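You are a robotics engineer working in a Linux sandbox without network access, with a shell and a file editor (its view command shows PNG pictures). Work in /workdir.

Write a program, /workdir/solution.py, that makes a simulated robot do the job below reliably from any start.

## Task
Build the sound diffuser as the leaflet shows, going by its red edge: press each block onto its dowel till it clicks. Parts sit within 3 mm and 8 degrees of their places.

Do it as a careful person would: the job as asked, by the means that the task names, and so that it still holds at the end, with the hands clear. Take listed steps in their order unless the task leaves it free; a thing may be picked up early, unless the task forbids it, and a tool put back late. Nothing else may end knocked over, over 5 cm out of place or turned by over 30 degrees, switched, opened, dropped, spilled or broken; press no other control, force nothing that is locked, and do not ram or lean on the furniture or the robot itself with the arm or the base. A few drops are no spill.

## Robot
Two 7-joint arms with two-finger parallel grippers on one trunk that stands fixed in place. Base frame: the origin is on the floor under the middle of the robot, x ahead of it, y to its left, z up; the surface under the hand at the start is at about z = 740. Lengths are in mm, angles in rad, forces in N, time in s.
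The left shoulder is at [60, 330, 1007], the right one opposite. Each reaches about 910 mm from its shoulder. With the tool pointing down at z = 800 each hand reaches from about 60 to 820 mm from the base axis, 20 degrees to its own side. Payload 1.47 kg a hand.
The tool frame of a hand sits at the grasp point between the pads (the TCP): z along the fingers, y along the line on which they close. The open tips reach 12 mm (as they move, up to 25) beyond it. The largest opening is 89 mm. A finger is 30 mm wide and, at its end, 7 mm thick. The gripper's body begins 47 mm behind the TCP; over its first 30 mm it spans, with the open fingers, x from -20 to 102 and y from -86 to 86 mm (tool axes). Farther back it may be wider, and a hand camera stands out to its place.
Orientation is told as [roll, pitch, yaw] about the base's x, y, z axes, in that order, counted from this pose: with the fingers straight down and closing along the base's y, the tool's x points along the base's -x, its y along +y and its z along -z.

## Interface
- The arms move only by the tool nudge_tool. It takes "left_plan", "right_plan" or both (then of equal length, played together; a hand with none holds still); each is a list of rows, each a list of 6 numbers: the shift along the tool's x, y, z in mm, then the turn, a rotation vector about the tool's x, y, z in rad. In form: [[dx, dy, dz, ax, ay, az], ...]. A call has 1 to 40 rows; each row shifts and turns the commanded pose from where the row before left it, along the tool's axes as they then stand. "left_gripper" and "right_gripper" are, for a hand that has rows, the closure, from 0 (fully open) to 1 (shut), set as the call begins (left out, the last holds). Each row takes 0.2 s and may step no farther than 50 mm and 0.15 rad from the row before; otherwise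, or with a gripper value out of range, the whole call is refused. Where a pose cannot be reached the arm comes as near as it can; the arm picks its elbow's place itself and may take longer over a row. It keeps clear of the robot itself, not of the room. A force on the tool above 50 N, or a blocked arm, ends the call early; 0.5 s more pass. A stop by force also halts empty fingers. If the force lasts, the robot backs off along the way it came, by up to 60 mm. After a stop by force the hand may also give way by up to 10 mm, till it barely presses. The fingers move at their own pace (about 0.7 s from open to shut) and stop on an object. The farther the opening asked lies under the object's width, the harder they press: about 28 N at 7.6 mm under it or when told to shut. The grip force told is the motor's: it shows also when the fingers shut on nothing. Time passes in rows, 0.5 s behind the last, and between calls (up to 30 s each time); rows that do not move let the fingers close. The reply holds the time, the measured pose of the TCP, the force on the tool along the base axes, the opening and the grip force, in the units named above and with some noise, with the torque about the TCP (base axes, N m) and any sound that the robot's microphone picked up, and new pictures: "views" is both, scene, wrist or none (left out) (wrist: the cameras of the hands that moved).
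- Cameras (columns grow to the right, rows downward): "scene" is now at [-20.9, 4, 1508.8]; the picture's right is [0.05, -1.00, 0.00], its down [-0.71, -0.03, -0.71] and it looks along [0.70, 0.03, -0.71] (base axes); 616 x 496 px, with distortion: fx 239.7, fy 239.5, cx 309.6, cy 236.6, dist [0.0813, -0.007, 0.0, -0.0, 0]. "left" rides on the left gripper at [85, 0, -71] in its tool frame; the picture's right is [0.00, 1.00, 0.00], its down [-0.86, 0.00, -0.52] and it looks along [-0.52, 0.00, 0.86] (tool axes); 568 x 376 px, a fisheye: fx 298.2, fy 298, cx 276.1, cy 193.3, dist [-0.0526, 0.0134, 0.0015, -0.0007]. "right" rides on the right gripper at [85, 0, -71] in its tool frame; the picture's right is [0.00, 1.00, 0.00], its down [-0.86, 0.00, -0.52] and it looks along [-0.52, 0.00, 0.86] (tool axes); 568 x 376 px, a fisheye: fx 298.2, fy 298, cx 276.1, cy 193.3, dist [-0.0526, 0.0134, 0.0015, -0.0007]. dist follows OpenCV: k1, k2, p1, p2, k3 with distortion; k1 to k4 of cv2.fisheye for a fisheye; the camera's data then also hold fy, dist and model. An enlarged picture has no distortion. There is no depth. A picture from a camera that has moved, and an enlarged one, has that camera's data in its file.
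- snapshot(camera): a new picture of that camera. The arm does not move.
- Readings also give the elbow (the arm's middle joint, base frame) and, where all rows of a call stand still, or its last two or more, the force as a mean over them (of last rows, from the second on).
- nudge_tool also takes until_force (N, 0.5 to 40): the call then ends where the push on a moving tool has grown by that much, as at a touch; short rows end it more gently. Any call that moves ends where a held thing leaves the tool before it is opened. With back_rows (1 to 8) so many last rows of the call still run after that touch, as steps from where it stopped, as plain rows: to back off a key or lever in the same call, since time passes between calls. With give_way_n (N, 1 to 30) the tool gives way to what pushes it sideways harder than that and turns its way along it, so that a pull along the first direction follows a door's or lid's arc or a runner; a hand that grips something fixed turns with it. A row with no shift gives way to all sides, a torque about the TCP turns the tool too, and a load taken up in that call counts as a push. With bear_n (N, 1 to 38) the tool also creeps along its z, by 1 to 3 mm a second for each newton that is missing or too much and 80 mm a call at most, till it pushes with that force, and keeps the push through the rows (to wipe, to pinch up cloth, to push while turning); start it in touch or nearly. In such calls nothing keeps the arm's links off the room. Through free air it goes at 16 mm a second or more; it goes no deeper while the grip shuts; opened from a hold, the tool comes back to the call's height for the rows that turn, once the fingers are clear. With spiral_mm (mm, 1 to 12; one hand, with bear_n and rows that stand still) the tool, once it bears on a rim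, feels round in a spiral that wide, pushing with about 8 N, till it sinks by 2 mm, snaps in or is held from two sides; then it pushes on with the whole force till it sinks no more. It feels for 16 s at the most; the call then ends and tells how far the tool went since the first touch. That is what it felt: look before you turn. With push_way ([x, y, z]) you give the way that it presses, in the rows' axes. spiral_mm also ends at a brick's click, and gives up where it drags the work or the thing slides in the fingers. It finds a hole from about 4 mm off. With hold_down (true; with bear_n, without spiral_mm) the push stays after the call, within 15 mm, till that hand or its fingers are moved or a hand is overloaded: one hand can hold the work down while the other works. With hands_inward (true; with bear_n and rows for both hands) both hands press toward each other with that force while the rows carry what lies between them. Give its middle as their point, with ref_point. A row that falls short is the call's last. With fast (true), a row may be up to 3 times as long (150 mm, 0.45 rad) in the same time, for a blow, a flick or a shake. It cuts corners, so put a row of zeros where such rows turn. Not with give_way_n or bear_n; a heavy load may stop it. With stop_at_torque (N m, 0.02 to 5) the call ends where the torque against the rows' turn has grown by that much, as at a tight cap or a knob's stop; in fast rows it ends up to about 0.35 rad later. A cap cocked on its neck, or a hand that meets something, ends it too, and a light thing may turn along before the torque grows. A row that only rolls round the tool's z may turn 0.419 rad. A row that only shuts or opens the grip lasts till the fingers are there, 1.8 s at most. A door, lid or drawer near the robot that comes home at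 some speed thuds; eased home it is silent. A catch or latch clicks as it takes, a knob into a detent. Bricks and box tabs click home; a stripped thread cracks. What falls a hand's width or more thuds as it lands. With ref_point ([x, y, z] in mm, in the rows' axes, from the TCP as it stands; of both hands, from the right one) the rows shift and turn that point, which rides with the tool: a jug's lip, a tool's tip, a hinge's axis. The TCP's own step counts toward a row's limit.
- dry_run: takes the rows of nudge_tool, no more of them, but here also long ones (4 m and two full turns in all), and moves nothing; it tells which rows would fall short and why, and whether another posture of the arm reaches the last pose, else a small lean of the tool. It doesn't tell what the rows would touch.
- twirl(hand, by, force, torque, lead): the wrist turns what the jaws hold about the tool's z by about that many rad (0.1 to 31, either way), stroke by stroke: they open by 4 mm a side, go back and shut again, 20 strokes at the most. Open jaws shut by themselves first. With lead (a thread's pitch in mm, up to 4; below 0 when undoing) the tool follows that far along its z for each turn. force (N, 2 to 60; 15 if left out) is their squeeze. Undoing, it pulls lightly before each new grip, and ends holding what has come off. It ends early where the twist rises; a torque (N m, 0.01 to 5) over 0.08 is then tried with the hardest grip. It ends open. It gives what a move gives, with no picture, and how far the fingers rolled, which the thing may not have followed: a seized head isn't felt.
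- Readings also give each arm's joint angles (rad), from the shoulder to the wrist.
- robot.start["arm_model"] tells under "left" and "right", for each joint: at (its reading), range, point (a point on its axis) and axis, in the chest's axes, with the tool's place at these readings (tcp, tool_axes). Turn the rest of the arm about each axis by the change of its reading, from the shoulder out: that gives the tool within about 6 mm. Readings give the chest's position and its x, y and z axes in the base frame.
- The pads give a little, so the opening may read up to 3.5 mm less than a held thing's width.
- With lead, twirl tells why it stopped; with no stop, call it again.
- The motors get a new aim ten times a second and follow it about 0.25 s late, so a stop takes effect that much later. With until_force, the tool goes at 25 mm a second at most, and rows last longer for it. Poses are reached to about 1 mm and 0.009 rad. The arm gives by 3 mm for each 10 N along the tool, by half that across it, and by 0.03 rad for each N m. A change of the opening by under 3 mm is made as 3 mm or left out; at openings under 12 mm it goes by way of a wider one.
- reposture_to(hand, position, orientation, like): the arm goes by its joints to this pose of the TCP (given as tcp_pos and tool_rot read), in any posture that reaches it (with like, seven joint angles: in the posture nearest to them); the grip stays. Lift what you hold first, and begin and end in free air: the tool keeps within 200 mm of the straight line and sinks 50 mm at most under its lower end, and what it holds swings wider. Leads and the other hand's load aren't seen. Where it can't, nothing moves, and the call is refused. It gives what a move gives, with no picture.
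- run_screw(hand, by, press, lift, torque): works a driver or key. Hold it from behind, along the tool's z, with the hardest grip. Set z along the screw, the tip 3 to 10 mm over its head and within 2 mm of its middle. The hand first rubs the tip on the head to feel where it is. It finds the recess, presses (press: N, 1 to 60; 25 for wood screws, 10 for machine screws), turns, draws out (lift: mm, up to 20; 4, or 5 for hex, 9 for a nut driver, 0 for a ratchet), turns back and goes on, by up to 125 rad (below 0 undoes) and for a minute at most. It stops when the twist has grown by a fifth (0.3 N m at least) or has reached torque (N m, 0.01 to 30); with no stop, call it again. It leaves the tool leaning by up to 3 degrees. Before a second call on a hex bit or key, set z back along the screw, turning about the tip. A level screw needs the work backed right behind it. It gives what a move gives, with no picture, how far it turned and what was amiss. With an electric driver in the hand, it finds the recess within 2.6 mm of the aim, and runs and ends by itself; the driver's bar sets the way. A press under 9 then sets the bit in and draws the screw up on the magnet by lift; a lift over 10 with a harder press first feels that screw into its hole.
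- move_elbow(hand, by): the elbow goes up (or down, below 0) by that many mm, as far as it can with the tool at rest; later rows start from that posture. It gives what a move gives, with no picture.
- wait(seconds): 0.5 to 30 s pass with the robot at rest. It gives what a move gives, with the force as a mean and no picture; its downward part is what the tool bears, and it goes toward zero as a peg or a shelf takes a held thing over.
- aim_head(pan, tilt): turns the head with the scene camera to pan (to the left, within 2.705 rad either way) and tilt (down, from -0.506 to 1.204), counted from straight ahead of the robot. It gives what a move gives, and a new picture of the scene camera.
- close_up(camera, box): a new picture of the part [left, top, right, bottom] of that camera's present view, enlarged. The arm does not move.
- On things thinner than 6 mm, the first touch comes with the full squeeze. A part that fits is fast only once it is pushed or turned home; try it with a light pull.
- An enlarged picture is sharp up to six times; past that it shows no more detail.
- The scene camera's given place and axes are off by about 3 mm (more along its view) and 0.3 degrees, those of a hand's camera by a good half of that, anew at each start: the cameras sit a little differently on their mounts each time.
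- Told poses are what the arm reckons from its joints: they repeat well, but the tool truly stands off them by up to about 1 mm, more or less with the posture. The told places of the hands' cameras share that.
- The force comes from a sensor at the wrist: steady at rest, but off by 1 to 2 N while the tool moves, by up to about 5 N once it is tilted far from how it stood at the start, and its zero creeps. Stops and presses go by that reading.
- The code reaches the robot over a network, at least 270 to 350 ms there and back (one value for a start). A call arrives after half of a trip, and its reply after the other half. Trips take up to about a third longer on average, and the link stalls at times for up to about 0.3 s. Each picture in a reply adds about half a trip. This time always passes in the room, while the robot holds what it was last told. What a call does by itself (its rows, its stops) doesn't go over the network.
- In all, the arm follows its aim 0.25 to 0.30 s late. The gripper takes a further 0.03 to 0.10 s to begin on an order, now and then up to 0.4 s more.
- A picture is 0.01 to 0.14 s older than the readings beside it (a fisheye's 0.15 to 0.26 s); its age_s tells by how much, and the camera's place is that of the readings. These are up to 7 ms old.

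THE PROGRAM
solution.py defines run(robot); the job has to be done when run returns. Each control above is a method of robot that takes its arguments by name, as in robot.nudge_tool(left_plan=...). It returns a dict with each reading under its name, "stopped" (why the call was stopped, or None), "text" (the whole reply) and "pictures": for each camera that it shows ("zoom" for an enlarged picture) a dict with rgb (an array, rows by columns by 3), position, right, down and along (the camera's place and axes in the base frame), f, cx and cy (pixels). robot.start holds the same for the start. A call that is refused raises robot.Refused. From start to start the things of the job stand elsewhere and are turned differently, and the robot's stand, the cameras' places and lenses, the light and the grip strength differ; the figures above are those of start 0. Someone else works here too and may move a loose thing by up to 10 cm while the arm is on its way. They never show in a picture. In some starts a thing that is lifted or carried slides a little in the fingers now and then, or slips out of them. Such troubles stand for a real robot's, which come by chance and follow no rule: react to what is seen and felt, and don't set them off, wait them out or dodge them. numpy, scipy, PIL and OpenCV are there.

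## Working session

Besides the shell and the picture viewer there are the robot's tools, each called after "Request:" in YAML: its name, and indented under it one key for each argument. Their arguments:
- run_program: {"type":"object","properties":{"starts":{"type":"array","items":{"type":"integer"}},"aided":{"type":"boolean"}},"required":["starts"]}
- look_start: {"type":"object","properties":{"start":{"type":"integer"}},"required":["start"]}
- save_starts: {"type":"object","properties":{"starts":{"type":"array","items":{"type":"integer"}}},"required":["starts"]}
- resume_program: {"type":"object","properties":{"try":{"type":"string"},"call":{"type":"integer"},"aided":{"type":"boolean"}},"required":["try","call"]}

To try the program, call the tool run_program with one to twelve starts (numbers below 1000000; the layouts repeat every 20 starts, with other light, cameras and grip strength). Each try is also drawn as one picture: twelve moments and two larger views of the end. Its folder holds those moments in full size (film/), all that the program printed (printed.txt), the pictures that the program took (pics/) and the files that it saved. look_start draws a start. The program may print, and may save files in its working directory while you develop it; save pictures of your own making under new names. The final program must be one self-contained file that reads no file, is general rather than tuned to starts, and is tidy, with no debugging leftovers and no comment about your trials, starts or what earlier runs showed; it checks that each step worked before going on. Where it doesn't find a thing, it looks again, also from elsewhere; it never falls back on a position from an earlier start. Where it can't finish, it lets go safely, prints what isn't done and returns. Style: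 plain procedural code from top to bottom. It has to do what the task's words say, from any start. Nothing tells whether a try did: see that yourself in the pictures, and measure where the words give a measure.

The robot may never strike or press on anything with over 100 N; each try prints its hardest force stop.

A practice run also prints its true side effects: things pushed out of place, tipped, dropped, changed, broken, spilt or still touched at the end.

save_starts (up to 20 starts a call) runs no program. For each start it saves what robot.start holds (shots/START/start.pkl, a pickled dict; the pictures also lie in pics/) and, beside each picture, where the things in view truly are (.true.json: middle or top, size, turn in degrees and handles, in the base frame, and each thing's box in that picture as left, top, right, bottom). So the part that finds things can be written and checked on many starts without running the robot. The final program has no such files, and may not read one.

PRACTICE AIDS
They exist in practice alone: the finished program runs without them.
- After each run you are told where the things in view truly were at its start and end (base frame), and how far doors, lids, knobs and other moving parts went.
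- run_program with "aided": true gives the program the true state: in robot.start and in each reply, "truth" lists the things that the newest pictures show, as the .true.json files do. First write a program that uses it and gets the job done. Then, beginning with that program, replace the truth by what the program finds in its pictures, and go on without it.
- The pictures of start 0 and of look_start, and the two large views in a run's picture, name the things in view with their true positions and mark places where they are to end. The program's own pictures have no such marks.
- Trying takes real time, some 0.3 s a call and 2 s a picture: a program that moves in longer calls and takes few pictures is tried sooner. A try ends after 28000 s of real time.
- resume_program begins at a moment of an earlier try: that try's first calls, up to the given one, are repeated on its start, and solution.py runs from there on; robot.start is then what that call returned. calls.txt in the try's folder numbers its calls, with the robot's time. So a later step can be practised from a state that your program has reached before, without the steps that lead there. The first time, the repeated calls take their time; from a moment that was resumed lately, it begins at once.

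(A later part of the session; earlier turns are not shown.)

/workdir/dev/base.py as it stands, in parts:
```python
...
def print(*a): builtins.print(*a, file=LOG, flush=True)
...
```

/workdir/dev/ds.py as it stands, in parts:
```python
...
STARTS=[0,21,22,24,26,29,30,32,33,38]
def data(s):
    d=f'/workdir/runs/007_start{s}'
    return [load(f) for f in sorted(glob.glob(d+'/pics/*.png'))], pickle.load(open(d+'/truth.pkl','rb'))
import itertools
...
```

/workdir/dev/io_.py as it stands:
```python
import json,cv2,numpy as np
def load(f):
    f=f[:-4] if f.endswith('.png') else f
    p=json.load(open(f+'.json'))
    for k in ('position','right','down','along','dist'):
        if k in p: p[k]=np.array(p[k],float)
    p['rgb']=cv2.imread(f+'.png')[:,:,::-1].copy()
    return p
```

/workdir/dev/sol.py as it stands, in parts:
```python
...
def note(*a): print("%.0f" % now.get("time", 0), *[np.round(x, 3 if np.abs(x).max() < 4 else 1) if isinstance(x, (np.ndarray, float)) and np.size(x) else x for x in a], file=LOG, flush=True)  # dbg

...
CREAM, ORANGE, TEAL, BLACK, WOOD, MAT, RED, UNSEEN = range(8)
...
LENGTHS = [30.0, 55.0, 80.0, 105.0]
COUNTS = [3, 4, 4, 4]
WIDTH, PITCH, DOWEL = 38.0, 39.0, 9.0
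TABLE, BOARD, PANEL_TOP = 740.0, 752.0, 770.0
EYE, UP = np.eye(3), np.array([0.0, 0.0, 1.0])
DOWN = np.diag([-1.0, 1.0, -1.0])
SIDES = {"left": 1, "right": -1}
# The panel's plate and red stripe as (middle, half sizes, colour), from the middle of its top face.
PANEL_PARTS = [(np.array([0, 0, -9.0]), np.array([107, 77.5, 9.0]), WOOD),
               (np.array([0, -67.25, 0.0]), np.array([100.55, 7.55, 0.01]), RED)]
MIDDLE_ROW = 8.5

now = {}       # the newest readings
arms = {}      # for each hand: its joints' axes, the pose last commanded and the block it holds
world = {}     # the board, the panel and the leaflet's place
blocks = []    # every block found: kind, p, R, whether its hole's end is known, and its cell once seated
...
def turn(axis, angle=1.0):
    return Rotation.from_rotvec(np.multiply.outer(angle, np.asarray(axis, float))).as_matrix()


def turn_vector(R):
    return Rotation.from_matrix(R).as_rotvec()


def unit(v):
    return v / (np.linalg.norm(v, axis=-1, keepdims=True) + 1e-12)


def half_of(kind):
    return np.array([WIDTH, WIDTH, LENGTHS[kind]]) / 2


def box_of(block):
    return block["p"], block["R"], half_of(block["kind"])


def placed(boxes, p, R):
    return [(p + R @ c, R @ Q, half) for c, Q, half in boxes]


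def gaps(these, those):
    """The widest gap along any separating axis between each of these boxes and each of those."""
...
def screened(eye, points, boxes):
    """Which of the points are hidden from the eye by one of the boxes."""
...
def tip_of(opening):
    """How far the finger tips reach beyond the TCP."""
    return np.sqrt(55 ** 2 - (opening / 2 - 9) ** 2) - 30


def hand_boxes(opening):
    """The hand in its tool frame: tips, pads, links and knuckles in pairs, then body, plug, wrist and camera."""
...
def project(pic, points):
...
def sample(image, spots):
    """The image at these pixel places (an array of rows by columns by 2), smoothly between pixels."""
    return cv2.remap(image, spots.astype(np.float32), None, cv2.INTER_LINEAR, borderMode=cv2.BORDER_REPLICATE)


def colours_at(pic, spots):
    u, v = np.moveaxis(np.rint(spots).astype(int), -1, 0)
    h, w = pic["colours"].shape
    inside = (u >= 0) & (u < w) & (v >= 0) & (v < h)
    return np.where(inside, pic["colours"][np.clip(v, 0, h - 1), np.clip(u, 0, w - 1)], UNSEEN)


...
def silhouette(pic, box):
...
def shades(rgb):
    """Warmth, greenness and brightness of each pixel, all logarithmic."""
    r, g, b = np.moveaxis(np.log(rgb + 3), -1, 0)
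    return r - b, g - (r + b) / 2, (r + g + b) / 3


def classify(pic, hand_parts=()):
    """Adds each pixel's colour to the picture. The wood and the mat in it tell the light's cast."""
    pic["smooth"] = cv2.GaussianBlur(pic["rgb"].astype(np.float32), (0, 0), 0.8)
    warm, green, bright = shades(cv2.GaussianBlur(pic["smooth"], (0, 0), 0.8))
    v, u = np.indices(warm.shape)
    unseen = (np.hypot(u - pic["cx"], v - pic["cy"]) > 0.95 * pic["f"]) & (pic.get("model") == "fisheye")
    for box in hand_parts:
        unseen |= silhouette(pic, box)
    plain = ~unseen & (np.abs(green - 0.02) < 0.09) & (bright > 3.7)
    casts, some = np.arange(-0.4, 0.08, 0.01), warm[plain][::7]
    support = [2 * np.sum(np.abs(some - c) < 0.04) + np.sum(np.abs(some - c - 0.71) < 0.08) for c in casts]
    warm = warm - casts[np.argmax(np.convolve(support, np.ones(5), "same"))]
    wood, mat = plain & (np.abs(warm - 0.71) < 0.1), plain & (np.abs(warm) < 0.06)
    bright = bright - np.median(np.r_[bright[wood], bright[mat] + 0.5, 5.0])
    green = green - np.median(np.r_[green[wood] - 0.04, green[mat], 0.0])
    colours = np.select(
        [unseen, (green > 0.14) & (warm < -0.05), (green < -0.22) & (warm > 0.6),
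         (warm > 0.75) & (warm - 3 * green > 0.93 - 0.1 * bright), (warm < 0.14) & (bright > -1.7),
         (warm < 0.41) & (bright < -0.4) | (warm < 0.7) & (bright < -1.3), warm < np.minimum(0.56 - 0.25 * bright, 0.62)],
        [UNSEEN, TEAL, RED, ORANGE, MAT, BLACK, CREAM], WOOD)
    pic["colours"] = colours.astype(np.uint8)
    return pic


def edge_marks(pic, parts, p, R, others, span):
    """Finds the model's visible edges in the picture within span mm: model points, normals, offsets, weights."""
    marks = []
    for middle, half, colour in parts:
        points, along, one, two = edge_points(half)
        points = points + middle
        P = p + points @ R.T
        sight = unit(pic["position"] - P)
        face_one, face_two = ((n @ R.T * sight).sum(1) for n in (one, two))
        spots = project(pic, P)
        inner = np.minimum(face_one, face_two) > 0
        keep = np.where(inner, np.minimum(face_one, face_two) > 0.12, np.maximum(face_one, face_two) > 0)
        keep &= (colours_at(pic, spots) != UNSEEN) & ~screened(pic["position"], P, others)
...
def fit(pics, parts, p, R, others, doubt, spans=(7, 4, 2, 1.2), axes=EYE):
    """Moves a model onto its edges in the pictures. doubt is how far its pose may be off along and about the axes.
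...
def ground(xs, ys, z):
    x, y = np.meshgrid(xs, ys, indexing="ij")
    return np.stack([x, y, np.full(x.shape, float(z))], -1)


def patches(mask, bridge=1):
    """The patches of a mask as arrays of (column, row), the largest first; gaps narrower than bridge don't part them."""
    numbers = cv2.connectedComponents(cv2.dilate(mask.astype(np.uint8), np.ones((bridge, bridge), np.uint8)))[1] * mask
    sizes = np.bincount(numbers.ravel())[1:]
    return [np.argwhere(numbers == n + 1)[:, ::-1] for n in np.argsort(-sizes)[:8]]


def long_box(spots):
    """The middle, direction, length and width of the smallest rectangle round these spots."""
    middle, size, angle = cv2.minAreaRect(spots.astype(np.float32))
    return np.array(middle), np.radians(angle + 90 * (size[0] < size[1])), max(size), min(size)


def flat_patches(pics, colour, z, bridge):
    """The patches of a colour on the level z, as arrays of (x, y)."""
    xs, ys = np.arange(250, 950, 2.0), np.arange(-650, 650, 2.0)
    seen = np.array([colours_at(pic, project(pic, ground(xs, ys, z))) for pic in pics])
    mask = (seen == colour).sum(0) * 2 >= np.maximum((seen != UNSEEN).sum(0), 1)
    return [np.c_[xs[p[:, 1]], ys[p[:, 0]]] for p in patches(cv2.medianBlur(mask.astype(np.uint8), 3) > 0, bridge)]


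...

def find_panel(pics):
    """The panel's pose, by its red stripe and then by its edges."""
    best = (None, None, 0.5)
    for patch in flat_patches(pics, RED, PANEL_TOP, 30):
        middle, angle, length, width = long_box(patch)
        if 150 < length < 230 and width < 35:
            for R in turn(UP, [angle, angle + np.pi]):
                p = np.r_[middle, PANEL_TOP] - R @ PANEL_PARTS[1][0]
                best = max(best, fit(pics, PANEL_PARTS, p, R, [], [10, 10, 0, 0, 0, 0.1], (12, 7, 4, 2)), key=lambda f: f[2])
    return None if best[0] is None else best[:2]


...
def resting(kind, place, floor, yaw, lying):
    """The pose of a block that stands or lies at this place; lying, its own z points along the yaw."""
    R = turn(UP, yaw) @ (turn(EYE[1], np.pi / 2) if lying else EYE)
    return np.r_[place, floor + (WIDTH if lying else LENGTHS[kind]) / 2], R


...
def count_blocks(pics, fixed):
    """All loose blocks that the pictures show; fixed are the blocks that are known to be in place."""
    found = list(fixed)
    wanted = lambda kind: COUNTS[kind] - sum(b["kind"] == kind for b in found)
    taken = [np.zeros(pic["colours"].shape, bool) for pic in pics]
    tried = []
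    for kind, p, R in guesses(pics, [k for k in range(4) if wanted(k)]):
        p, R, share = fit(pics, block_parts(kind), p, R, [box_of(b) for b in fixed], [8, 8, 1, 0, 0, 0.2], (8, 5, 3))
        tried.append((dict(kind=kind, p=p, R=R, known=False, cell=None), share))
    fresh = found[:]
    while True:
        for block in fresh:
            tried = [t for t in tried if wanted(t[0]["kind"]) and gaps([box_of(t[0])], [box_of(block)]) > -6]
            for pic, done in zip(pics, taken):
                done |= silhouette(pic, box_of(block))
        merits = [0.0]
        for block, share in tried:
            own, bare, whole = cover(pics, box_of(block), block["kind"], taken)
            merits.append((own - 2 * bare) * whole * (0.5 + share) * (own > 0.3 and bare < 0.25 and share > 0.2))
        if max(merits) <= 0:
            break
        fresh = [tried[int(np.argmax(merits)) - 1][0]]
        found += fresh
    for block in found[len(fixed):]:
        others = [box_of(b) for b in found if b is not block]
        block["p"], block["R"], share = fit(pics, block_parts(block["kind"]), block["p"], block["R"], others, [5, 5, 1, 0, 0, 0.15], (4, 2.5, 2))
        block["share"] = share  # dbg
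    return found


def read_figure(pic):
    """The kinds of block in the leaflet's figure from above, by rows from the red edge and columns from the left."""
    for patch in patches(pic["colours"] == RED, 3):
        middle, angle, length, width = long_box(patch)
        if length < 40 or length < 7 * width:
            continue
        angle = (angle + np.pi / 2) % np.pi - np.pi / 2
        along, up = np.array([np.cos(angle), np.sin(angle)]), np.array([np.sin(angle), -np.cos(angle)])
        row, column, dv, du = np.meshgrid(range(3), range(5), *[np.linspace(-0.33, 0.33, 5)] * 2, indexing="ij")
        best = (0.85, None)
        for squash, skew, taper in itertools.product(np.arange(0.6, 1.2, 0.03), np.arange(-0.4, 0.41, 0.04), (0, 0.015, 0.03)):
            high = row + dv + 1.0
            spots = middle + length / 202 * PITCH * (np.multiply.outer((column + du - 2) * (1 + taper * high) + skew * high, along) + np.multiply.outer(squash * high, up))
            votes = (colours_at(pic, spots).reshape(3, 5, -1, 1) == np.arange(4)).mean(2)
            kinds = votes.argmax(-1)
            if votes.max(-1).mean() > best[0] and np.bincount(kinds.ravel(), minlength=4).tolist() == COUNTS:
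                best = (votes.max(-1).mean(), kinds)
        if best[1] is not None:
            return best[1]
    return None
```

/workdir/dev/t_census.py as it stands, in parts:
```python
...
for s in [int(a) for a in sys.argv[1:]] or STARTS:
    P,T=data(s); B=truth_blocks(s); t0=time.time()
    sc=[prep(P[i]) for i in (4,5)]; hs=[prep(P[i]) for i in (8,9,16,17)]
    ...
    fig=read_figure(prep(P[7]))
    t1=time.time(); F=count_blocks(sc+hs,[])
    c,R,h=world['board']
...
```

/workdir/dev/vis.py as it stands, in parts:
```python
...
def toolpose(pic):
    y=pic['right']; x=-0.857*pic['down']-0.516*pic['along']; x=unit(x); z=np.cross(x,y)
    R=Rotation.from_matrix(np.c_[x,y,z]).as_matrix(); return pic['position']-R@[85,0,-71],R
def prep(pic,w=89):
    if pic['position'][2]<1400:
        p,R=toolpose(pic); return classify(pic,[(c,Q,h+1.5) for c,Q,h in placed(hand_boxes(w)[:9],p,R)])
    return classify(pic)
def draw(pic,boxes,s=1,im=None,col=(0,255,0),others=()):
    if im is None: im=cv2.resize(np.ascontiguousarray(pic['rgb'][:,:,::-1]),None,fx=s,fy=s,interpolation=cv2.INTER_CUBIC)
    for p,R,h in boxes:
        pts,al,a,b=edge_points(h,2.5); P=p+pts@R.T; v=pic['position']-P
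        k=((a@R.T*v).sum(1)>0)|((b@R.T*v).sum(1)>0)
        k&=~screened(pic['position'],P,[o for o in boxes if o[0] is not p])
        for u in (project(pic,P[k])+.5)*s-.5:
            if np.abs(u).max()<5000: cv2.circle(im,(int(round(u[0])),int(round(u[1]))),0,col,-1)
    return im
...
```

```bash
cd /workdir/dev; python - <<'E'
s=open('parts/b_pics.py').read()
a=s.index('def classify'); b=s.index('    wood, mat = plain')
s=s[:a]+'''def classify(pic, camera, hand_parts=()):
    """Adds each pixel's colour to the picture. The wood and the mat in a camera's first picture tell its cast."""
    pic["smooth"] = cv2.GaussianBlur(pic["rgb"].astype(np.float32), (0, 0), 0.8)
    warm, green, bright = shades(cv2.GaussianBlur(pic["smooth"], (0, 0), 0.8))
    v, u = np.indices(warm.shape)
    unseen = (np.hypot(u - pic["cx"], v - pic["cy"]) > 0.95 * pic["f"]) & (pic.get("model") == "fisheye")
    for box in hand_parts:
        unseen |= silhouette(pic, box)
    plain = ~unseen & (np.abs(green - 0.02) < 0.09) & (bright > 3.7)
    if camera not in casts:
        tried, some = np.arange(-0.5, 0.2, 0.01), warm[plain][::5]
        support = [np.mean(np.abs(some - c) < 0.025) * np.mean(np.abs(some - c - 0.71) < 0.1) for c in tried]
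        casts[camera] = tried[np.argmax(support)]
    warm = warm - casts[camera]
'''+s[b:]
s=s.replace('''    marks = []
    for middle, half, colour in parts:''','''    marks = []
    others = list(others) + [(p + R @ middle, R, half - 0.3) for middle, half, _ in parts if half[2] > 1 and len(parts) > 2]
    for middle, half, colour in parts:''')
open('parts/b_pics.py','w').write(s)
s=open('parts/a_head.py').read()
s=s.replace('''world = {} ''','''casts = {}     # for each camera: how warm it shows the mat
world = {} ''').replace('MIDDLE_ROW = 8.5','MIDDLE_ROW = 8.5\nBOARD_HALF = np.array([150.0, 370.0, 6.0])')
open('parts/a_head.py','w').write(s)
s=open('parts/c_find.py').read()
a=s.index('def flat_patches'); b=s.index('def find_panel')
s=s[:a]+'''def seen_on_level(pics, colour, z):
    """A map of the level z in steps of 2 mm: where most pictures show this colour, and each step's place."""
    places = ground(np.arange(250, 950, 2.0), np.arange(-650, 650, 2.0), z)
    seen = np.array([colours_at(pic, project(pic, places)) for pic in pics])
    mask = (seen == colour).sum(0) * 2 >= np.maximum((seen != UNSEEN).sum(0), 1)
    return cv2.medianBlur(mask.astype(np.uint8), 3), places


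def find_board(pics):
    """The box of the work board, by its mat."""
    mask, places = seen_on_level(pics, MAT, BOARD)
    share = cv2.blur(mask.astype(np.float32), (int(BOARD_HALF[1]) - 9, int(BOARD_HALF[0]) - 9))
    if share.max() < 0.3:
        return None
    return places[share > share.max() - 0.002].mean(0) - BOARD_HALF[2] * UP, EYE, BOARD_HALF


'''+s[b:]
s=s.replace('''    for patch in flat_patches(pics, RED, PANEL_TOP, 30):
        middle, angle, length, width = long_box(patch)''','''    mask, places = seen_on_level(pics, RED, PANEL_TOP)
    for patch in patches(mask > 0, 30):
        middle, angle, length, width = long_box(places[patch[:, 1], patch[:, 0], :2])''')
s=s.replace('[8, 8, 1, 0, 0, 0.2]','[8, 8, 0, 0, 0, 0.2]').replace('[5, 5, 1, 0, 0, 0.15]','[5, 5, 0, 0, 0, 0.15]')
s=s.replace('''            merits.append((own - 2 * bare) * whole * (0.5 + share) *''','''            unusual = block["kind"] == CREAM and block["R"][2, 2] < 0.5
            merits.append((own - 2 * bare - 0.15 * unusual) * whole * (0.5 + share) *''')
a=s.index('def read_figure')
s=s[:a]+'''def read_figure(pic):
    """The kinds of block in the leaflet's figure from above, by rows from the red edge and columns from the left."""
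    row, column, dv, du = np.meshgrid(range(3), range(5), *[np.linspace(-0.33, 0.33, 5)] * 2, indexing="ij")
    high, best = row + dv + 1.0, (0.85, None)
    for patch in patches(pic["colours"] == RED, 3):
        middle, angle, length, width = long_box(patch)
        if length < 40 or length < 7 * width:
            continue
        along = np.array([np.cos(angle), np.sin(angle)]) * np.sign(np.cos(angle)) * length * PITCH / 201
        for squash, skew, taper in itertools.product(np.arange(0.6, 1.2, 0.03), np.arange(-0.4, 0.41, 0.04), (0, 0.015, 0.03)):
            across = (column + du - 2) * (1 + taper * high) + skew * high
            spots = middle + np.multiply.outer(across, along) + np.multiply.outer(squash * high, along[::-1] * [1, -1])
            seen = colours_at(pic, spots).reshape(15, 25)
            light = shades(sample(pic["smooth"], spots.reshape(15, 25, 2)))[2]
            grey = (seen != ORANGE) & (seen != TEAL) & (seen != RED)
            if grey.any():
                seen = np.where(grey, np.where(light > np.percentile(light[grey], [15, 85]).mean(), CREAM, BLACK), seen)
            votes = (seen[:, :, None] == np.arange(4)).mean(1)
            if votes.max(1).mean() > best[0] and np.bincount(votes.argmax(1), minlength=4).tolist() == COUNTS:
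                best = (votes.max(1).mean(), votes.argmax(1).reshape(3, 5))
    return best[1]


def find_leaflet(pic):
    """The leaflet's white sheet behind the board: its frame in the picture and a box round it, or None."""
    middle, _, half = world["board"]
    behind = (middle + [half[0] + 200, 0, 110], EYE, np.array([170, 600, 120]))
    warm, _, bright = shades(pic["smooth"])
    white = (pic["colours"] == CREAM) & silhouette(pic, behind) & (warm - casts["scene"] < 0.42) & (bright > 4.6)
    found = patches(cv2.medianBlur(white.astype(np.uint8), 3) > 0, 5)
    if not found or np.ptp(found[0], axis=0).min() < 0.12 * pic["f"]:
        return None
    places = ground(np.arange(750, 1200, 4.0), np.arange(-600, 700, 4.0), TABLE).reshape(-1, 3)
    spots = project(pic, places)
    corners = [found[0][np.argmax(found[0] @ [side, 1.0])] for side in (-0.6, 0.6)]
    left, right = (places[np.argmin(np.linalg.norm(spots - corner, axis=1))] for corner in corners)
    R = turn(UP, np.arctan2(right[0] - left[0], left[1] - right[1])) @ turn(EYE[1], 0.12)
    box = ((left + right) / 2 + R @ [45, 0, 120], R, np.array([50, np.linalg.norm(left - right) / 2 + 15, 125]))
    return np.r_[found[0].min(0), found[0].max(0)], box


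def hole_depth(pic, block, end, others):
    """How much darker the middle of an end face is than the rest of it; None where the picture can't tell."""
    p, R, half = box_of(block)
    middle = p + end * half[2] * R[:, 2]
    u, v = np.meshgrid(*[np.arange(-14, 14.1, 0.5)] * 2)
    points = middle + u[..., None] * R[:, 0] + v[..., None] * R[:, 1]
    spots, radius = project(pic, points), np.hypot(u, v)
    free = (colours_at(pic, spots) != UNSEEN) & ~screened(pic["position"], points.reshape(-1, 3), others).reshape(u.shape)
    if unit(pic["position"] - middle) @ R[:, 2] * end < 0.4 or not free[radius < 7].all():
        return None
    light = np.log(sample(pic["smooth"], spots).max(-1) + 6)
    ring = free & (radius > 7) & (radius < 13)
    plane = np.linalg.lstsq(np.c_[u[ring], v[ring], ring[ring]], light[ring], rcond=None)[0]
    dark = cv2.GaussianBlur(plane[0] * u + plane[1] * v + plane[2] - light, (0, 0), 3)
    cv2.imwrite("hole_%04d_%d_%03d.png" % (now.get("time", 0), block["kind"], 100 * max(dark[radius < 4].max(), 0)), sample(pic["rgb"], spots)[:, :, ::-1])  # dbg
    return dark[radius < 4].max()


'''
open('parts/c_find.py','w').write(s)
s=open('vis.py').read()
a=s.index('def prep'); b=s.index('def draw')
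s=s[:a]+'''def prep(pic,w=89,cam=None):
    if pic['position'][2]<1400:
        p,R=toolpose(pic); return classify(pic,cam or 'h%d'%(pic.get('cam',0)),[(c,Q,h+1.5) for c,Q,h in placed(hand_boxes(w)[:10],p,R)])
    return classify(pic,'scene')
'''+s[b:]
open('vis.py','w').write(s)
s=open('ds.py').read()
s=s.replace("return [load(f) for f in sorted(glob.glob(d+'/pics/*.png'))],","return [dict(load(f),cam=int(i>15)) for i,f in enumerate(sorted(glob.glob(d+'/pics/*.png')))],")
open('ds.py','w').write(s)
E
cat parts/*.py > sol.py; sed -i "s/    P,T=data(s); B=truth_blocks(s); t0/    casts.clear(); P,T=data(s); B=truth_blocks(s); t0/; s/^    t1=time.time(); F=/    lf=find_leaflet(prep(P[3])); print('leaf',lf and (lf[0],lf[1][0].round(),lf[1][2].round()),casts); t1=time.time(); F=/" t_census.py; python t_census.py 2>&1 | sed 's/np.float64//g' | cut -c1-190
```

```text
leaf (array([195, 136, 319, 208]), array([1007.,  166.,  854.]), array([ 50., 216., 125.])) {'scene': (-0.23999999999999977), 'h0': (-0.1599999999999997), 'h1': (-0.19999999999999973)}
0 board [673. -47. 746.] [150. 370.   6.] pan [0.6 0.9] [0.  3.2] front dowel x 586 edge 523 HTLHT LSTSH HLSTL 15 t 1.1 3.6
    mean [ 2.34  5.75 -0.74] max [ 3.52 41.17 -0.51]
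leaf (array([172, 102, 352, 200]), array([987.,  58., 854.]), array([ 50., 223., 125.])) {'scene': (-0.08999999999999964), 'h0': (-0.1499999999999997), 'h1': (-0.05999999999999961)}
21 board [676. -96. 746.] [150. 370.   6.] pan [5.6 2. ] [1.5 0.5] front dowel x 587 edge 526 HTLHT LSTSH HLSTL 15 t 0.9 3.8
    mean [ 1.32  1.03 -0.74] max [ 1.99  3.03 -0.55]
leaf (array([214, 143, 322, 216]), array([978., 149., 854.]), array([ 50., 212., 125.])) {'scene': (-0.09999999999999964), 'h0': (-0.0499999999999996), 'h1': (-0.12999999999999967)}
22 board [ 672. -101.  746.] [150. 370.   6.] pan [-3.6 -5.3] [-0.8 -0.7] front dowel x 586 edge 522 HTLHT LSTSH HLSTL 15 t 0.9 3.7
    mean [ 1.05  9.9  -0.77] max [ 1.81 43.8  -0.6 ]
leaf (array([202, 143, 321, 215]), array([965., 167., 854.]), array([ 50., 218., 125.])) {'scene': (-0.18999999999999972), 'h0': (-0.1699999999999997), 'h1': (-0.19999999999999973)}
24 board [672. -49. 746.] [150. 370.   6.] pan [-5.   3.8] [-0.   0.9] front dowel x 586 edge 522 HTLHT LSTSH HLSTL 15 t 0.9 3.5
    mean [ 1.38  6.36 -0.71] max [ 2.18 43.98 -0.51]
leaf (array([190, 143, 310, 209]), array([1039.,  220.,  854.]), array([ 50., 219., 125.])) {'scene': (-0.10999999999999965), 'h0': (-0.029999999999999583), 'h1': (-0.1599999999999997)}
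26 board [672.   7. 746.] [150. 370.   6.] pan [-3.  -1.1] [-0.8  0.2] front dowel x 512 edge 522 HTLHT LSTSH HLSTL 15 t 0.9 3.6
    mean [ 1.05  1.78 -0.74] max [ 1.79  3.57 -0.58]
leaf (array([210, 140, 335, 208]), array([1059.,   95.,  854.]), array([ 50., 230., 125.])) {'scene': (-0.2999999999999998), 'h0': (-0.24999999999999978), 'h1': (-0.17999999999999972)}
29 board [702. -88. 746.] [150. 370.   6.] pan [ 1.9 -2.8] [-0.6  3.3] front dowel x 616 edge 552 HTLHT LSTSH HLSTL 15 t 0.9 3.8
   BAD 0 [587. 255. 767.] False 0 [587. 256. 767.] False 3 0.48
    mean [ 2.94  3.9  -0.73] max [ 4.51 30.71 -0.48]
leaf (array([184, 120, 320, 208]), array([995., 168., 854.]), array([ 50., 219., 125.])) {'scene': (-0.1599999999999997), 'h0': (-0.12999999999999967), 'h1': (-0.18999999999999972)}
30 board [649. -35. 746.] [150. 370.   6.] pan [-3.9  5.8] [-2.  -0.5] front dowel x 563 edge 499 HTLHT LSTSH HLSTL 15 t 0.9 3.8
    mean [ 2.4  6.8 -0.7] max [ 3.57 43.41 -0.51]
leaf (array([164, 129, 297, 216]), array([921., 284., 854.]), array([ 50., 217., 125.])) {'scene': (-0.09999999999999964), 'h0': (-0.24999999999999978), 'h1': (-0.19999999999999973)}
32 board [675. -37. 746.] [150. 370.   6.] pan [-0.2 -0.9] [-0.9  1.9] front dowel x 536 edge 525 HTLHT LSTSH HLSTL 15 t 0.7 3.7
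   BAD 3 [758. 148. 771.] True 3 [757. 147. 771.] True 0 0.48
    mean [ 1.86  1.77 -0.65] max [ 2.92 14.59 -0.48]
leaf (array([177, 121, 329, 201]), array([1055.,  152.,  854.]), array([ 50., 223., 125.])) {'scene': (-0.09999999999999964), 'h0': (-0.1499999999999997), 'h1': (-0.11999999999999966)}
33 board [663. -46. 746.] [150. 370.   6.] pan [ 6.9 -1.7] [-2.1  1.9] front dowel x 576 edge 513 HTLHT LSTSH HLSTL 15 t 0.9 3.7
   BAD 3 [802. 122. 771.] True 3 [800. 124. 771.] True 2 0.49
   BAD 1 [728. 290. 771.] True 1 [724. 295. 771.] True 1 0.58
   BAD 0 [557. 309. 767.] False 0 [555. 307. 767.] False 0 0.49
    mean [ 2.73  2.55 -0.63] max [ 6.23 21.15 -0.49]
leaf (array([160, 112, 348, 204]), array([981.,  74., 854.]), array([ 50., 217., 125.])) {'scene': (-0.19999999999999973), 'h0': (-0.19999999999999973), 'h1': (-0.22999999999999976)}
38 board [666. -24. 746.] [150. 370.   6.] pan [-2.8  1. ] [-1.   1.8] front dowel x 503 edge 516 HTLHT LSTSH HLSTL 15 t 0.9 3.6
    mean [ 1.69  2.42 -0.76] max [ 2.27 18.45 -0.55]
```

```bash
cd /workdir/dev
cat > parts/d_plan.py <<'E'
# ---------------------------------------------------------------- planning

def forward(hand, q):
    """The tool's poses at these rows of joint angles, and each joint's point and axis."""
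    arm = arms[hand]
    R, shift, points, axes = np.tile(EYE, (len(q), 1, 1)), np.zeros((len(q), 3)), [], []
    for point, axis, angle in zip(arm["point"], arm["axis"], (q - arm["at"]).T):
        points.append(R @ point + shift)
        axes.append(R @ axis)
        R = R @ turn(axis, angle)
        shift = points[-1] - R @ point
    return R @ arm["tcp"] + shift, R @ arm["tool"], np.stack(points, 1), np.stack(axes, 1)


def inverse(hand, p, R, seed=None):
    """Joint angles, with the elbow up, for rows of tool poses, and how strained each posture is (inf: out of reach)."""
    arm, count = arms[hand], len(p)
    wrist = p - 247 * R[:, :, 2] - arm["point"][0]
    if seed is None:
        p, R, wrist = (np.concatenate([x, x]) for x in (p, R, wrist))
        q = np.tile([0, 0.3, 0, 1.5, 0, 1.2, 0], (2 * count, 1))
        q[:, 0], q[count:, 5] = np.arctan2(wrist[:, 1], wrist[:, 0]), -0.7
        rest = forward(hand, q)[1].swapaxes(1, 2) @ R
        q[:, 6] = np.arctan2(rest[:, 1, 0] - rest[:, 0, 1], rest[:, 0, 0] + rest[:, 1, 1])
    else:
        q = np.tile(seed, (count, 1))
    for _ in range(22):
        place, tool, points, axes = forward(hand, q)
        miss = np.c_[(p - place) / 300, turn_vector(R @ tool.swapaxes(1, 2))]
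        J = np.concatenate([np.cross(axes, place[:, None] - points) / 300, axes], 2)
        J[:, 2] = 0
        step = (J @ np.linalg.solve(J.swapaxes(1, 2) @ J + 5e-4 * np.eye(6), miss[..., None]))[..., 0]
        q = q + step * 0.45 / np.maximum(np.abs(step).max(1, keepdims=True), 0.45)
    if seed is None:
        q[:, [4, 6]] = (q[:, [4, 6]] + np.pi) % (2 * np.pi) - np.pi
    slack = np.minimum(q - arm["range"][:, 0], arm["range"][:, 1] - q).min(1)
    fine = (np.abs(miss).max(1) < 0.002) & (slack > 0.1) & (q[:, 3] < 2.42) & (np.abs(q[:, 5]) > 0.3)
    fine &= (np.hypot(wrist[:, 0], wrist[:, 1]) > 230) & (wrist[:, 0] > 130)
    strain = 3 * np.maximum(q[:, 3] - 2.1, 0) + 2 * np.maximum(0.4 - slack, 0) + 0.1 * np.abs(q[:, 4:]).sum(1) + 0.5 * (q[:, 5] < 0.5)
    strain = np.where(fine, strain, np.inf).reshape(-1, count)
    return q.reshape(-1, count, 7)[strain.argmin(0), np.arange(count)], strain.min(0)


def reachable(hand, p, R, cost):
    """Those of the tool poses that the arm reaches, the cheapest first, as (cost, number, joint angles)."""
    wrist = p - 247 * R[:, :, 2] - arms[hand]["point"][0]
    along = (wrist * R[:, :, 2]).sum(1)
    near = np.hypot(along, np.sqrt(np.maximum((wrist ** 2).sum(1) - along ** 2, 0)) - 76) < 650
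    numbers = np.flatnonzero(near & (R[:, 2, 2] < -0.15))
    if not len(numbers):
        return []
    q, strain = inverse(hand, p[numbers], R[numbers])
    total = cost[numbers] + strain
    return [(total[i], numbers[i], q[i]) for i in np.argsort(total) if total[i] < np.inf]


def cell_pose(cell):
    """The place of the foot of a cell's dowel, and the panel's turn."""
    p, R = world["panel"]
    return p + R @ [(cell[1] - 2) * PITCH, MIDDLE_ROW + (cell[0] - 1) * PITCH, 0], R


def obstacles(but=None):
    """Boxes round all that stands in the room, and last of them the table, the board and the panel."""
    middle, _, half = world["board"]
    boxes = [box_of(b) for b in blocks if b is not but] + [world["leaflet"]]
    boxes.append((middle + [half[0] + 250, 0, 0], EYE, np.array([190, 700, 60])))
    taken = [b["cell"] for b in blocks]
    for cell in itertools.product(range(3), range(5)):
        if cell not in taken:
            p, R = cell_pose(cell)
            boxes.append((p + UP * DOWEL / 2, R, np.array([3, 3, DOWEL / 2])))
    p, R = world["panel"]
    return boxes + [(np.array([650, 0, TABLE - 50]), EYE, np.array([600, 900, 50])), world["board"],
                    (p + R @ PANEL_PARTS[0][0], R, PANEL_PARTS[0][1])]


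def room(these, those):
    """The least gap between two sets of boxes, told up to 40 mm."""
    a, _, ha = map(np.array, zip(*these))
    b, B, hb = map(np.array, zip(*those))
    outside = np.maximum(np.abs((a[:, None, None] - b[None, :, None]) @ B)[:, :, 0] - hb, 0)
    near = np.linalg.norm(outside, axis=2) - np.linalg.norm(ha, axis=1)[:, None] < 40
    if not near.any():
        return 40.0
    return min(gaps([these[i] for i in np.flatnonzero(near.any(1))], [those[i] for i in np.flatnonzero(near.any(0))]).min(), 40.0)


def hand_room(p, R, opening, others):
    boxes = [(c, Q, half + 3 * (i > 5)) for i, (c, Q, half) in enumerate(hand_boxes(opening))]
    return room(placed(boxes, p, R), others)


def station(hand, p, R, q, opening, box, others, least):
    """Checks a tool pose at which the hand takes or leaves the block in box, and its straight way there from above.

    Returns the room that the hand has, the place where that way begins and the joint angles there; or None."""
    space = hand_room(p, R, opening, others + [box])
    if space < least:
        return None
    way = unit(UP - R[:, 1] * R[2, 1])
    foot = box[0][2] - np.abs(box[1][2]) @ box[2]
    column = (box[0] + 200 * UP, EYE, np.abs(box[1]) @ box[2] + 220 * UP)
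    tops = [c[2] + np.abs(Q[2]) @ half for (c, Q, half), gap in zip(others, gaps([column], others)[0]) if gap < 25]
    rise = max(60, (max(tops, default=0) + 14 - foot) / way[2])
    above, strain = inverse(hand, p + np.outer([rise / 2, rise], way), np.array([R, R]), q)
    if strain.max() == np.inf:
        return None
    space = min(space, *[hand_room(p + h * way, R, opening, others + [box]) for h in np.linspace(0, rise, 6)[1:]])
    return (space, p + rise * way, above[1]) if space >= least else None


def grasps(kind):
    """Tool poses in a block's own frame, each with its cost and by how much its fingers lean off the block's sides."""
    end, found = LENGTHS[kind] / 2 - 10, []
    for side, tilt, lean in itertools.product(range(4), np.radians(range(-180, 180, 10)), np.radians([0, -12, 12, -24, 24])):
        R = turn(UP, side * np.pi / 2) @ DOWN @ turn(EYE[1], tilt) @ turn(EYE[0], lean)
        spots = [end * np.sign(np.cos(tilt))] if abs(np.cos(tilt)) > 0.7 else np.linspace(4 - end, end - 4, 1 + 2 * min(kind, 2))
        for spot, depth in itertools.product(spots, (10, 5, 1) if lean == 0 else (4, -1)):
            found.append((spot * UP + R[:, 2] * (depth - tip_of(WIDTH)), R, 0.12 * (10 - depth) + 10 * abs(lean), lean))
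    return [np.array(x) for x in zip(*found)]


def free_cells(kind):
    taken = [b["cell"] for b in blocks]
    return [cell for cell in np.ndindex(3, 5) if world["figure"][cell] == kind and cell not in taken]


def goals(block, aim):
    """Poses that a block may be taken to, with their costs and cells: aim is "dowel", "stand" or "lay"."""
    kind, found = block["kind"], []
    if aim == "dowel":
        for cell, side in itertools.product(free_cells(kind), range(4)):
            p, R = cell_pose(cell)
            found.append((p + UP * LENGTHS[kind] / 2, R @ turn(UP, side * np.pi / 2), 0.0, cell))
        return found
    front = world["board"][0][0] - BOARD_HALF[0]
    others = [box for box in obstacles(block)[:-3]] + obstacles()[-1:]
    for x, y in itertools.product((front - 110, front - 170), (0, -110, 110, -220, 220)):
        spot = (np.array([x, y, TABLE + 50]), EYE, np.array([30, 30, 50]))
        if room([spot], others) >= 40 and np.hypot(*(block["p"] - spot[0])[:2]) > 40 * (aim == "lay"):
            for yaw, side in itertools.product(np.arange(12) * np.pi / 6, range(4 if aim == "lay" else 1)):
                p, R = resting(kind, [x, y], TABLE, yaw, aim == "lay")
                found.append((p, R @ turn(UP, side * np.pi / 2), abs(y) / 250 + (front - x) / 300, None))
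    return found


def plan_place(hand, block, grip, targets):
    """The best of the goals for a block that sits in the hand with the pose grip, or None."""
    if not targets:
        return None
    P, Q, cost, cells = zip(*targets)
    R = np.array(Q) @ grip[1].T
    p = np.array(P) - R @ grip[0]
    cost = np.array(cost) + np.where(np.abs(R[:, 2, 1]) < 0.2, np.arccos(np.clip(-R[:, 2, 2], -1, 1)) ** 2 * (6 if cells[0] else 1), np.inf)
    others = obstacles(block)
    for total, i, q in reachable(hand, p, R, cost)[:8]:
        box = (P[i], Q[i], half_of(block["kind"]) - [4, 4, 0])
        found = station(hand, p[i], R[i], q, WIDTH + 12, box, others, 1.0 if arms[hand]["grip"] else 3.0)
        if found:
            return dict(cost=total, p=P[i], R=Q[i], cell=cells[i], above=found[1], tool=R[i], q=found[2])
    return None


def plan_move(block, aim, hands):
    """The best way to take the block and bring it to one of the aim's goals, or None."""
    targets = goals(block, aim)
    if not targets:
        return None
    gp, gR, cost, lean = grasps(block["kind"])
    p, R = block["p"] + gp @ block["R"].T, block["R"] @ gR
    square = gR @ turn(EYE[0], -lean)
    upright = {"dowel": square[:, 2, 2] < -0.8, "stand": square[:, 2, 2] < -0.15, "lay": np.abs(square[:, 2, 2]) < 0.8}[aim]
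    end_tilt = np.zeros(len(p)) if aim == "lay" else np.arccos(np.clip(-square[:, 2, 2], -1, 1))
    cost = cost + np.arccos(np.clip(-R[:, 2, 2], -1, 1)) ** 2 + end_tilt ** 2 * (6 if aim == "dowel" else 1)
    cost = cost + (np.abs(gp[:, 2] + 14 * gR[:, 2, 2]) / 60 if aim == "lay" else -gp[:, 2] / 100)
    level = (np.abs((block["R"] @ square)[:, 2, 1]) < 0.5) & (R[:, 2, 2] < -0.3)
    numbers = np.flatnonzero(upright & level)
    options = [(c + 0.5 * arms[hand]["parked"], numbers[i], q, hand) for hand in hands
               for c, i, q in reachable(hand, p[numbers], R[numbers], cost[numbers])]
    others, best, placings = obstacles(block), None, {}
    for base, i, q, hand in sorted(options, key=lambda option: option[0]):
        if best and base > best["cost"] - 0.9 or len(placings) > 40:
            break
        for opening in np.array([56, 48]) + 36 * abs(lean[i]):
            found = station(hand, p[i], R[i], q, opening, box_of(block), others, 2.5)
            if found:
                break
        else:
            continue
        grip = (-square[i].T @ (gp[i] + (tip_of(WIDTH) - 6) * (gR[i, :, 2] - square[i, :, 2])), square[i].T)
        key = (hand, *np.round(np.r_[grip[0] / 3, grip[1].ravel()], 1))
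        if key not in placings:
            placings[key] = plan_place(hand, block, grip, targets)
        place = placings[key]
        if place:
            total = base + place["cost"] - end_tilt[i] ** 2 * (6 if aim == "dowel" else 1) + 0.3 * max(7 - found[0], 0)
            if not best or total < best["cost"]:
                best = dict(cost=total, block=block, aim=aim, hand=hand, grasp=(gp[i], gR[i]), grip=grip,
                            opening=opening, above=found[1], tool=R[i], q=found[2])
                best["info"] = "tilt %.0f lean %.0f end %.0f room %.1f open %.0f" % (np.degrees(np.arccos(-R[i, 2, 2].clip(-1, 1))), np.degrees(lean[i]), np.degrees(end_tilt[i]), found[0], opening), place["cell"], np.round(q, 1).tolist()  # dbg
    return best


def plan_view(hands, target, sights, costs, hidden_by):
    """A hand, tool pose and joint angles that put its camera on one of the sights (offsets from the target), or None."""
    poses = []
    for sight, cost in zip(sights, costs):
        if not screened(target + sight, target + np.vstack([8 * EYE, -8 * EYE]), hidden_by).any():
            for yaw, off in itertools.product(np.arange(12) * np.pi / 6, (0.1, 0.35, 0.55)):
                R, ray = turn(UP, yaw) @ DOWN, np.array([-np.sin(off), 0, np.cos(off)])
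                R = Rotation.align_vectors([-unit(sight)], [R @ ray])[0].as_matrix() @ R
                poses.append((target + sight - R @ CAMERA, R, cost + np.arccos(-R[2, 2].clip(-1, 1)) ** 2 + abs(off - 0.35)))
    if not poses:
        return None
    p, R, cost = map(np.array, zip(*poses))
    options = [(c + 0.5 * arms[hand]["parked"], i, q, hand) for hand in hands for c, i, q in reachable(hand, p, R, cost)]
    others = obstacles()
    for total, i, q, hand in sorted(options, key=lambda option: option[0]):
        if hand_room(p[i], R[i], arms[hand]["opening"], others) > 15:
            return dict(cost=total, hand=hand, above=p[i], tool=R[i], q=q)
    return None


E
python - <<'E'
s=open('/workdir/dev/parts/a_head.py').read()
s=s.replace('SIDES = {','CAMERA = np.array([85.0, 0.0, -71.0])\nSIDES = {')
open('/workdir/dev/parts/a_head.py','w').write(s)
E
cat > parts/e_move.py <<'E'
# ---------------------------------------------------------------- moving

def learn_arms(start):
    chest, axes = np.array(start["chest position"]), np.array(start["chest axes"])
    for hand in SIDES:
        model = start["arm_model"][hand]
        arms[hand] = dict(at=np.array(model["at"]), range=np.array(model["range"]), point=chest + model["point"] @ axes,
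                          axis=unit(model["axis"] @ axes), tcp=chest + model["tcp"] @ axes,
                          tool=Rotation.from_matrix((model["tool_axes"] @ axes).T).as_matrix(),
                          aim=measured(hand), opening=start[hand + "_gripper_width"], grip=None, parked=False)


def measured(hand):
    return np.array(now[hand + "_tcp_pos"]), Rotation.from_euler("xyz", now[hand + "_tool_rot"]).as_matrix() @ DOWN


def command(control, **arguments):
    """Calls one of the robot's controls, keeps its readings and counts the clicks heard."""
    reply = control(**arguments)
    now.update(reply)
    world["clicks"] = world.get("clicks", 0) + str(reply.get("heard")).count("snap")
    extra = [l for l in reply["text"].split("\n") if not l.startswith(("left", "right", "time", "chest", "head", "scene", "zoom"))]  # dbg
    if extra or reply.get("stopped"): note("     reply:", reply.get("stopped"), extra)  # dbg
    return reply
E
cat parts/*.py > sol.py
cat > t_plan.py <<'E'
from ds import data,truth_blocks,STARTS
from vis import *
import time,sys,pickle,os
def layout(s):
    f=f'lay{s}.pkl'
    if not os.path.exists(f):
        casts.clear(); P,T=data(s); sc=[prep(P[i]) for i in (4,5)]; hs=[prep(P[i]) for i in (9,8,17,16)]
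        a=find_panel(sc); b=fit(hs,PANEL_PARTS,*a,[],[10,10,0,0,0,.1],(10,6,3,2))
        for p in sc: p['position']=p['position']+(b[0]-a[0])
        world['board']=find_board(sc); world['panel']=b[:2]; world['figure']=read_figure(prep(P[7])); world['leaflet']=find_leaflet(prep(P[3]))[1]
        pickle.dump((dict(world),count_blocks(sc+hs,[])),open(f,'wb'))
    return pickle.load(open(f,'rb'))
st=pickle.load(open('/workdir/shots/0/start.pkl','rb')); now.update(st); learn_arms(st)
rng=np.random.default_rng(0)
for s in [int(a) for a in sys.argv[1:]] or STARTS:
    w,B=layout(s); world.update(w); blocks[:]=B; out=[]; t0=time.time(); n=0
    for b in blocks:
        if b['R'][2,2]<.5 and rng.random()<.5: b['R']=b['R']@turn(EYE[0],np.pi)
    for kind in range(4):
        for b in [b for b in blocks if b['kind']==kind]:
            for k in range(4):
                stand=b['R'][2,2]>.7
                for aim in (['dowel','stand'] if stand else ['stand','lay']):
                    m=plan_move(b,aim,SIDES)
                    if m: break
                if not m: print('  FAIL',kind,b['p'].round(),b['R'][:,2].round(1)); b['p']=b['p']+[0,0,-500]; break
                pl=plan_place(m['hand'],b,m['grip'],goals(b,aim)); n+=1
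                if m['cost']>3.5 or aim=='lay' or k>1 or len(sys.argv)==2: print('  ',kind,b['p'].round(),aim,m['hand'],round(m['cost'],1),*m['info'])
                b.update(p=pl['p'],R=pl['R'],cell=pl['cell'])
                for h in SIDES: arms[h]['parked']=h!=m['hand']
                if b['cell']: break
    print(s,'moves',n,'time %.0f'%(time.time()-t0))
E
python t_plan.py 0
```

```text
   0 [ 574. -282.  767.] dowel right 0.1 tilt 0 lean 0 end 0 room 9.0 open 56 (1, 3) [0.1, 0.4, 0.0, 2.1, 0.0, 0.7, -1.3]
   0 [593. 224. 767.] dowel left 1.1 tilt 0 lean 0 end 0 room 5.0 open 48 (1, 1) [0.2, 0.5, 0.0, 1.9, -0.0, 0.7, 0.1]
   0 [627. 286. 767.] dowel left 0.1 tilt 0 lean 0 end 0 room 9.0 open 56 (0, 2) [0.1, 0.6, 0.0, 1.8, -0.0, 0.8, 0.1]
   1 [ 609. -221.  771.] stand right 4.0 tilt 30 lean 0 end 60 room 5.0 open 56 None [-0.1, 0.6, 0.0, 1.9, -2.2, -0.4, -1.5]
   1 [413.   0. 768.] dowel right 0.2 tilt 10 lean 0 end 10 room 9.0 open 56 (0, 4) [0.7, 0.4, 0.0, 2.0, 0.0, 0.9, 0.2]
   1 [ 650. -377.  771.] stand right 6.2 tilt 23 lean -12 end 70 room 6.3 open 64 None [-0.1, 0.5, 0.0, 2.1, 0.7, 0.3, 2.4]
   1 [413.   0. 768.] dowel right 0.2 tilt 10 lean 0 end 10 room 9.0 open 56 (0, 1) [0.7, 0.4, 0.0, 2.0, 0.0, 0.9, 0.2]
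   1 [574. 120. 771.] stand left 3.1 tilt 20 lean 0 end 70 room 6.8 open 56 None [0.3, 0.7, 0.0, 1.6, 0.3, 1.1, 0.7]
   1 [413.   0. 768.] dowel left 0.2 tilt 10 lean 0 end 10 room 9.0 open 56 (1, 0) [0.7, 0.4, 0.0, 2.0, 0.0, 0.9, 0.2]
   1 [741. 322. 771.] stand left 3.1 tilt 50 lean 0 end 40 room 5.9 open 56 None [-0.2, 0.8, 0.0, 1.9, -0.9, -0.6, 0.4]
   1 [413.   0. 768.] dowel left 0.3 tilt 10 lean 0 end 10 room 9.0 open 56 (2, 2) [0.8, 0.4, 0.0, 2.0, -0.1, 0.9, -0.2]
   2 [ 729. -211.  771.] lay right 3.5 tilt 10 lean 0 end 0 room 2.7 open 48 None [0.1, 0.9, 0.0, 1.3, 0.2, 1.0, 1.7]
   2 [413.   0. 759.] stand left 3.4 tilt 40 lean 0 end 50 room 7.4 open 56 None [1.1, 0.4, 0.0, 2.2, -1.0, 0.9, 2.4]
   2 [353.   0. 780.] dowel left 0.2 tilt 10 lean 0 end 10 room 9.0 open 56 (0, 0) [0.9, 0.2, 0.0, 2.2, -0.0, 0.9, -0.2]
   2 [ 673. -306.  771.] stand right 3.0 tilt 20 lean 0 end 70 room 6.8 open 56 None [-0.1, 0.9, 0.0, 1.3, 0.3, 1.2, 0.9]
   2 [413.   0. 780.] dowel right 0.0 tilt 0 lean 0 end 0 room 9.0 open 56 (1, 4) [0.8, 0.3, 0.0, 2.2, 0.0, 0.7, 0.2]
   2 [704. 113. 771.] lay right 1.1 tilt 20 lean 0 end 0 room 6.8 open 56 None [0.6, 1.1, 0.0, 1.0, -0.0, 0.7, 0.1]
   2 [413.   0. 759.] stand right 2.8 tilt 40 lean 0 end 50 room 7.4 open 56 None [0.4, 0.4, 0.0, 2.1, 0.9, 0.9, -2.4]
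   2 [353.   0. 780.] dowel right 0.2 tilt 10 lean 0 end 10 room 9.0 open 56 (2, 3) [0.9, 0.2, 0.0, 2.2, -0.0, 0.9, -0.2]
   2 [732. 239. 771.] stand left 3.0 tilt 20 lean 0 end 70 room 6.8 open 56 None [0.0, 0.8, 0.0, 1.4, 0.5, 0.8, 1.6]
   2 [413.   0. 780.] dowel left 0.0 tilt 0 lean 0 end 0 room 9.0 open 56 (2, 0) [0.8, 0.3, 0.0, 2.2, -0.0, 0.7, 0.2]
   3 [ 796. -225.  771.] stand right 7.0 tilt 23 lean 12 end 70 room 4.5 open 64 None [0.0, 1.2, 0.0, 0.7, 0.4, 1.2, 1.1]
   3 [413.   0. 792.] dowel right -0.2 tilt 0 lean 0 end 0 room 9.0 open 56 (0, 3) [0.8, 0.2, 0.0, 2.2, 0.0, 0.8, 0.2]
   3 [ 789. -299.  771.] stand right 2.2 tilt 20 lean 0 end 70 room 6.8 open 56 None [0.2, 0.9, 0.0, 1.2, -0.4, 0.9, 1.4]
   3 [413.   0. 792.] dowel right -0.2 tilt 0 lean 0 end 0 room 9.0 open 56 (2, 4) [0.8, 0.2, 0.0, 2.2, 0.0, 0.8, 0.2]
   3 [816. 156. 771.] lay left 8.1 tilt 26 lean 24 end 0 room 4.4 open 71 None [0.4, 1.3, 0.0, 0.6, -0.4, 1.0, -0.8]
   3 [413.   0. 759.] stand right 3.4 tilt 20 lean 0 end 70 room 6.8 open 56 None [0.9, 0.3, 0.0, 2.2, -0.6, 0.6, 2.0]
   3 [353.   0. 792.] dowel right 0.1 tilt 10 lean 0 end 10 room 9.0 open 56 (1, 2) [0.8, 0.2, 0.0, 2.1, 0.1, 1.0, 0.3]
   3 [760. 185. 804.] dowel left 0.5 tilt 10 lean 0 end 10 room 9.0 open 56 (2, 1) [0.2, 0.8, 0.0, 1.2, -0.0, 1.0, 0.2]
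0 moves 29 time 13
```

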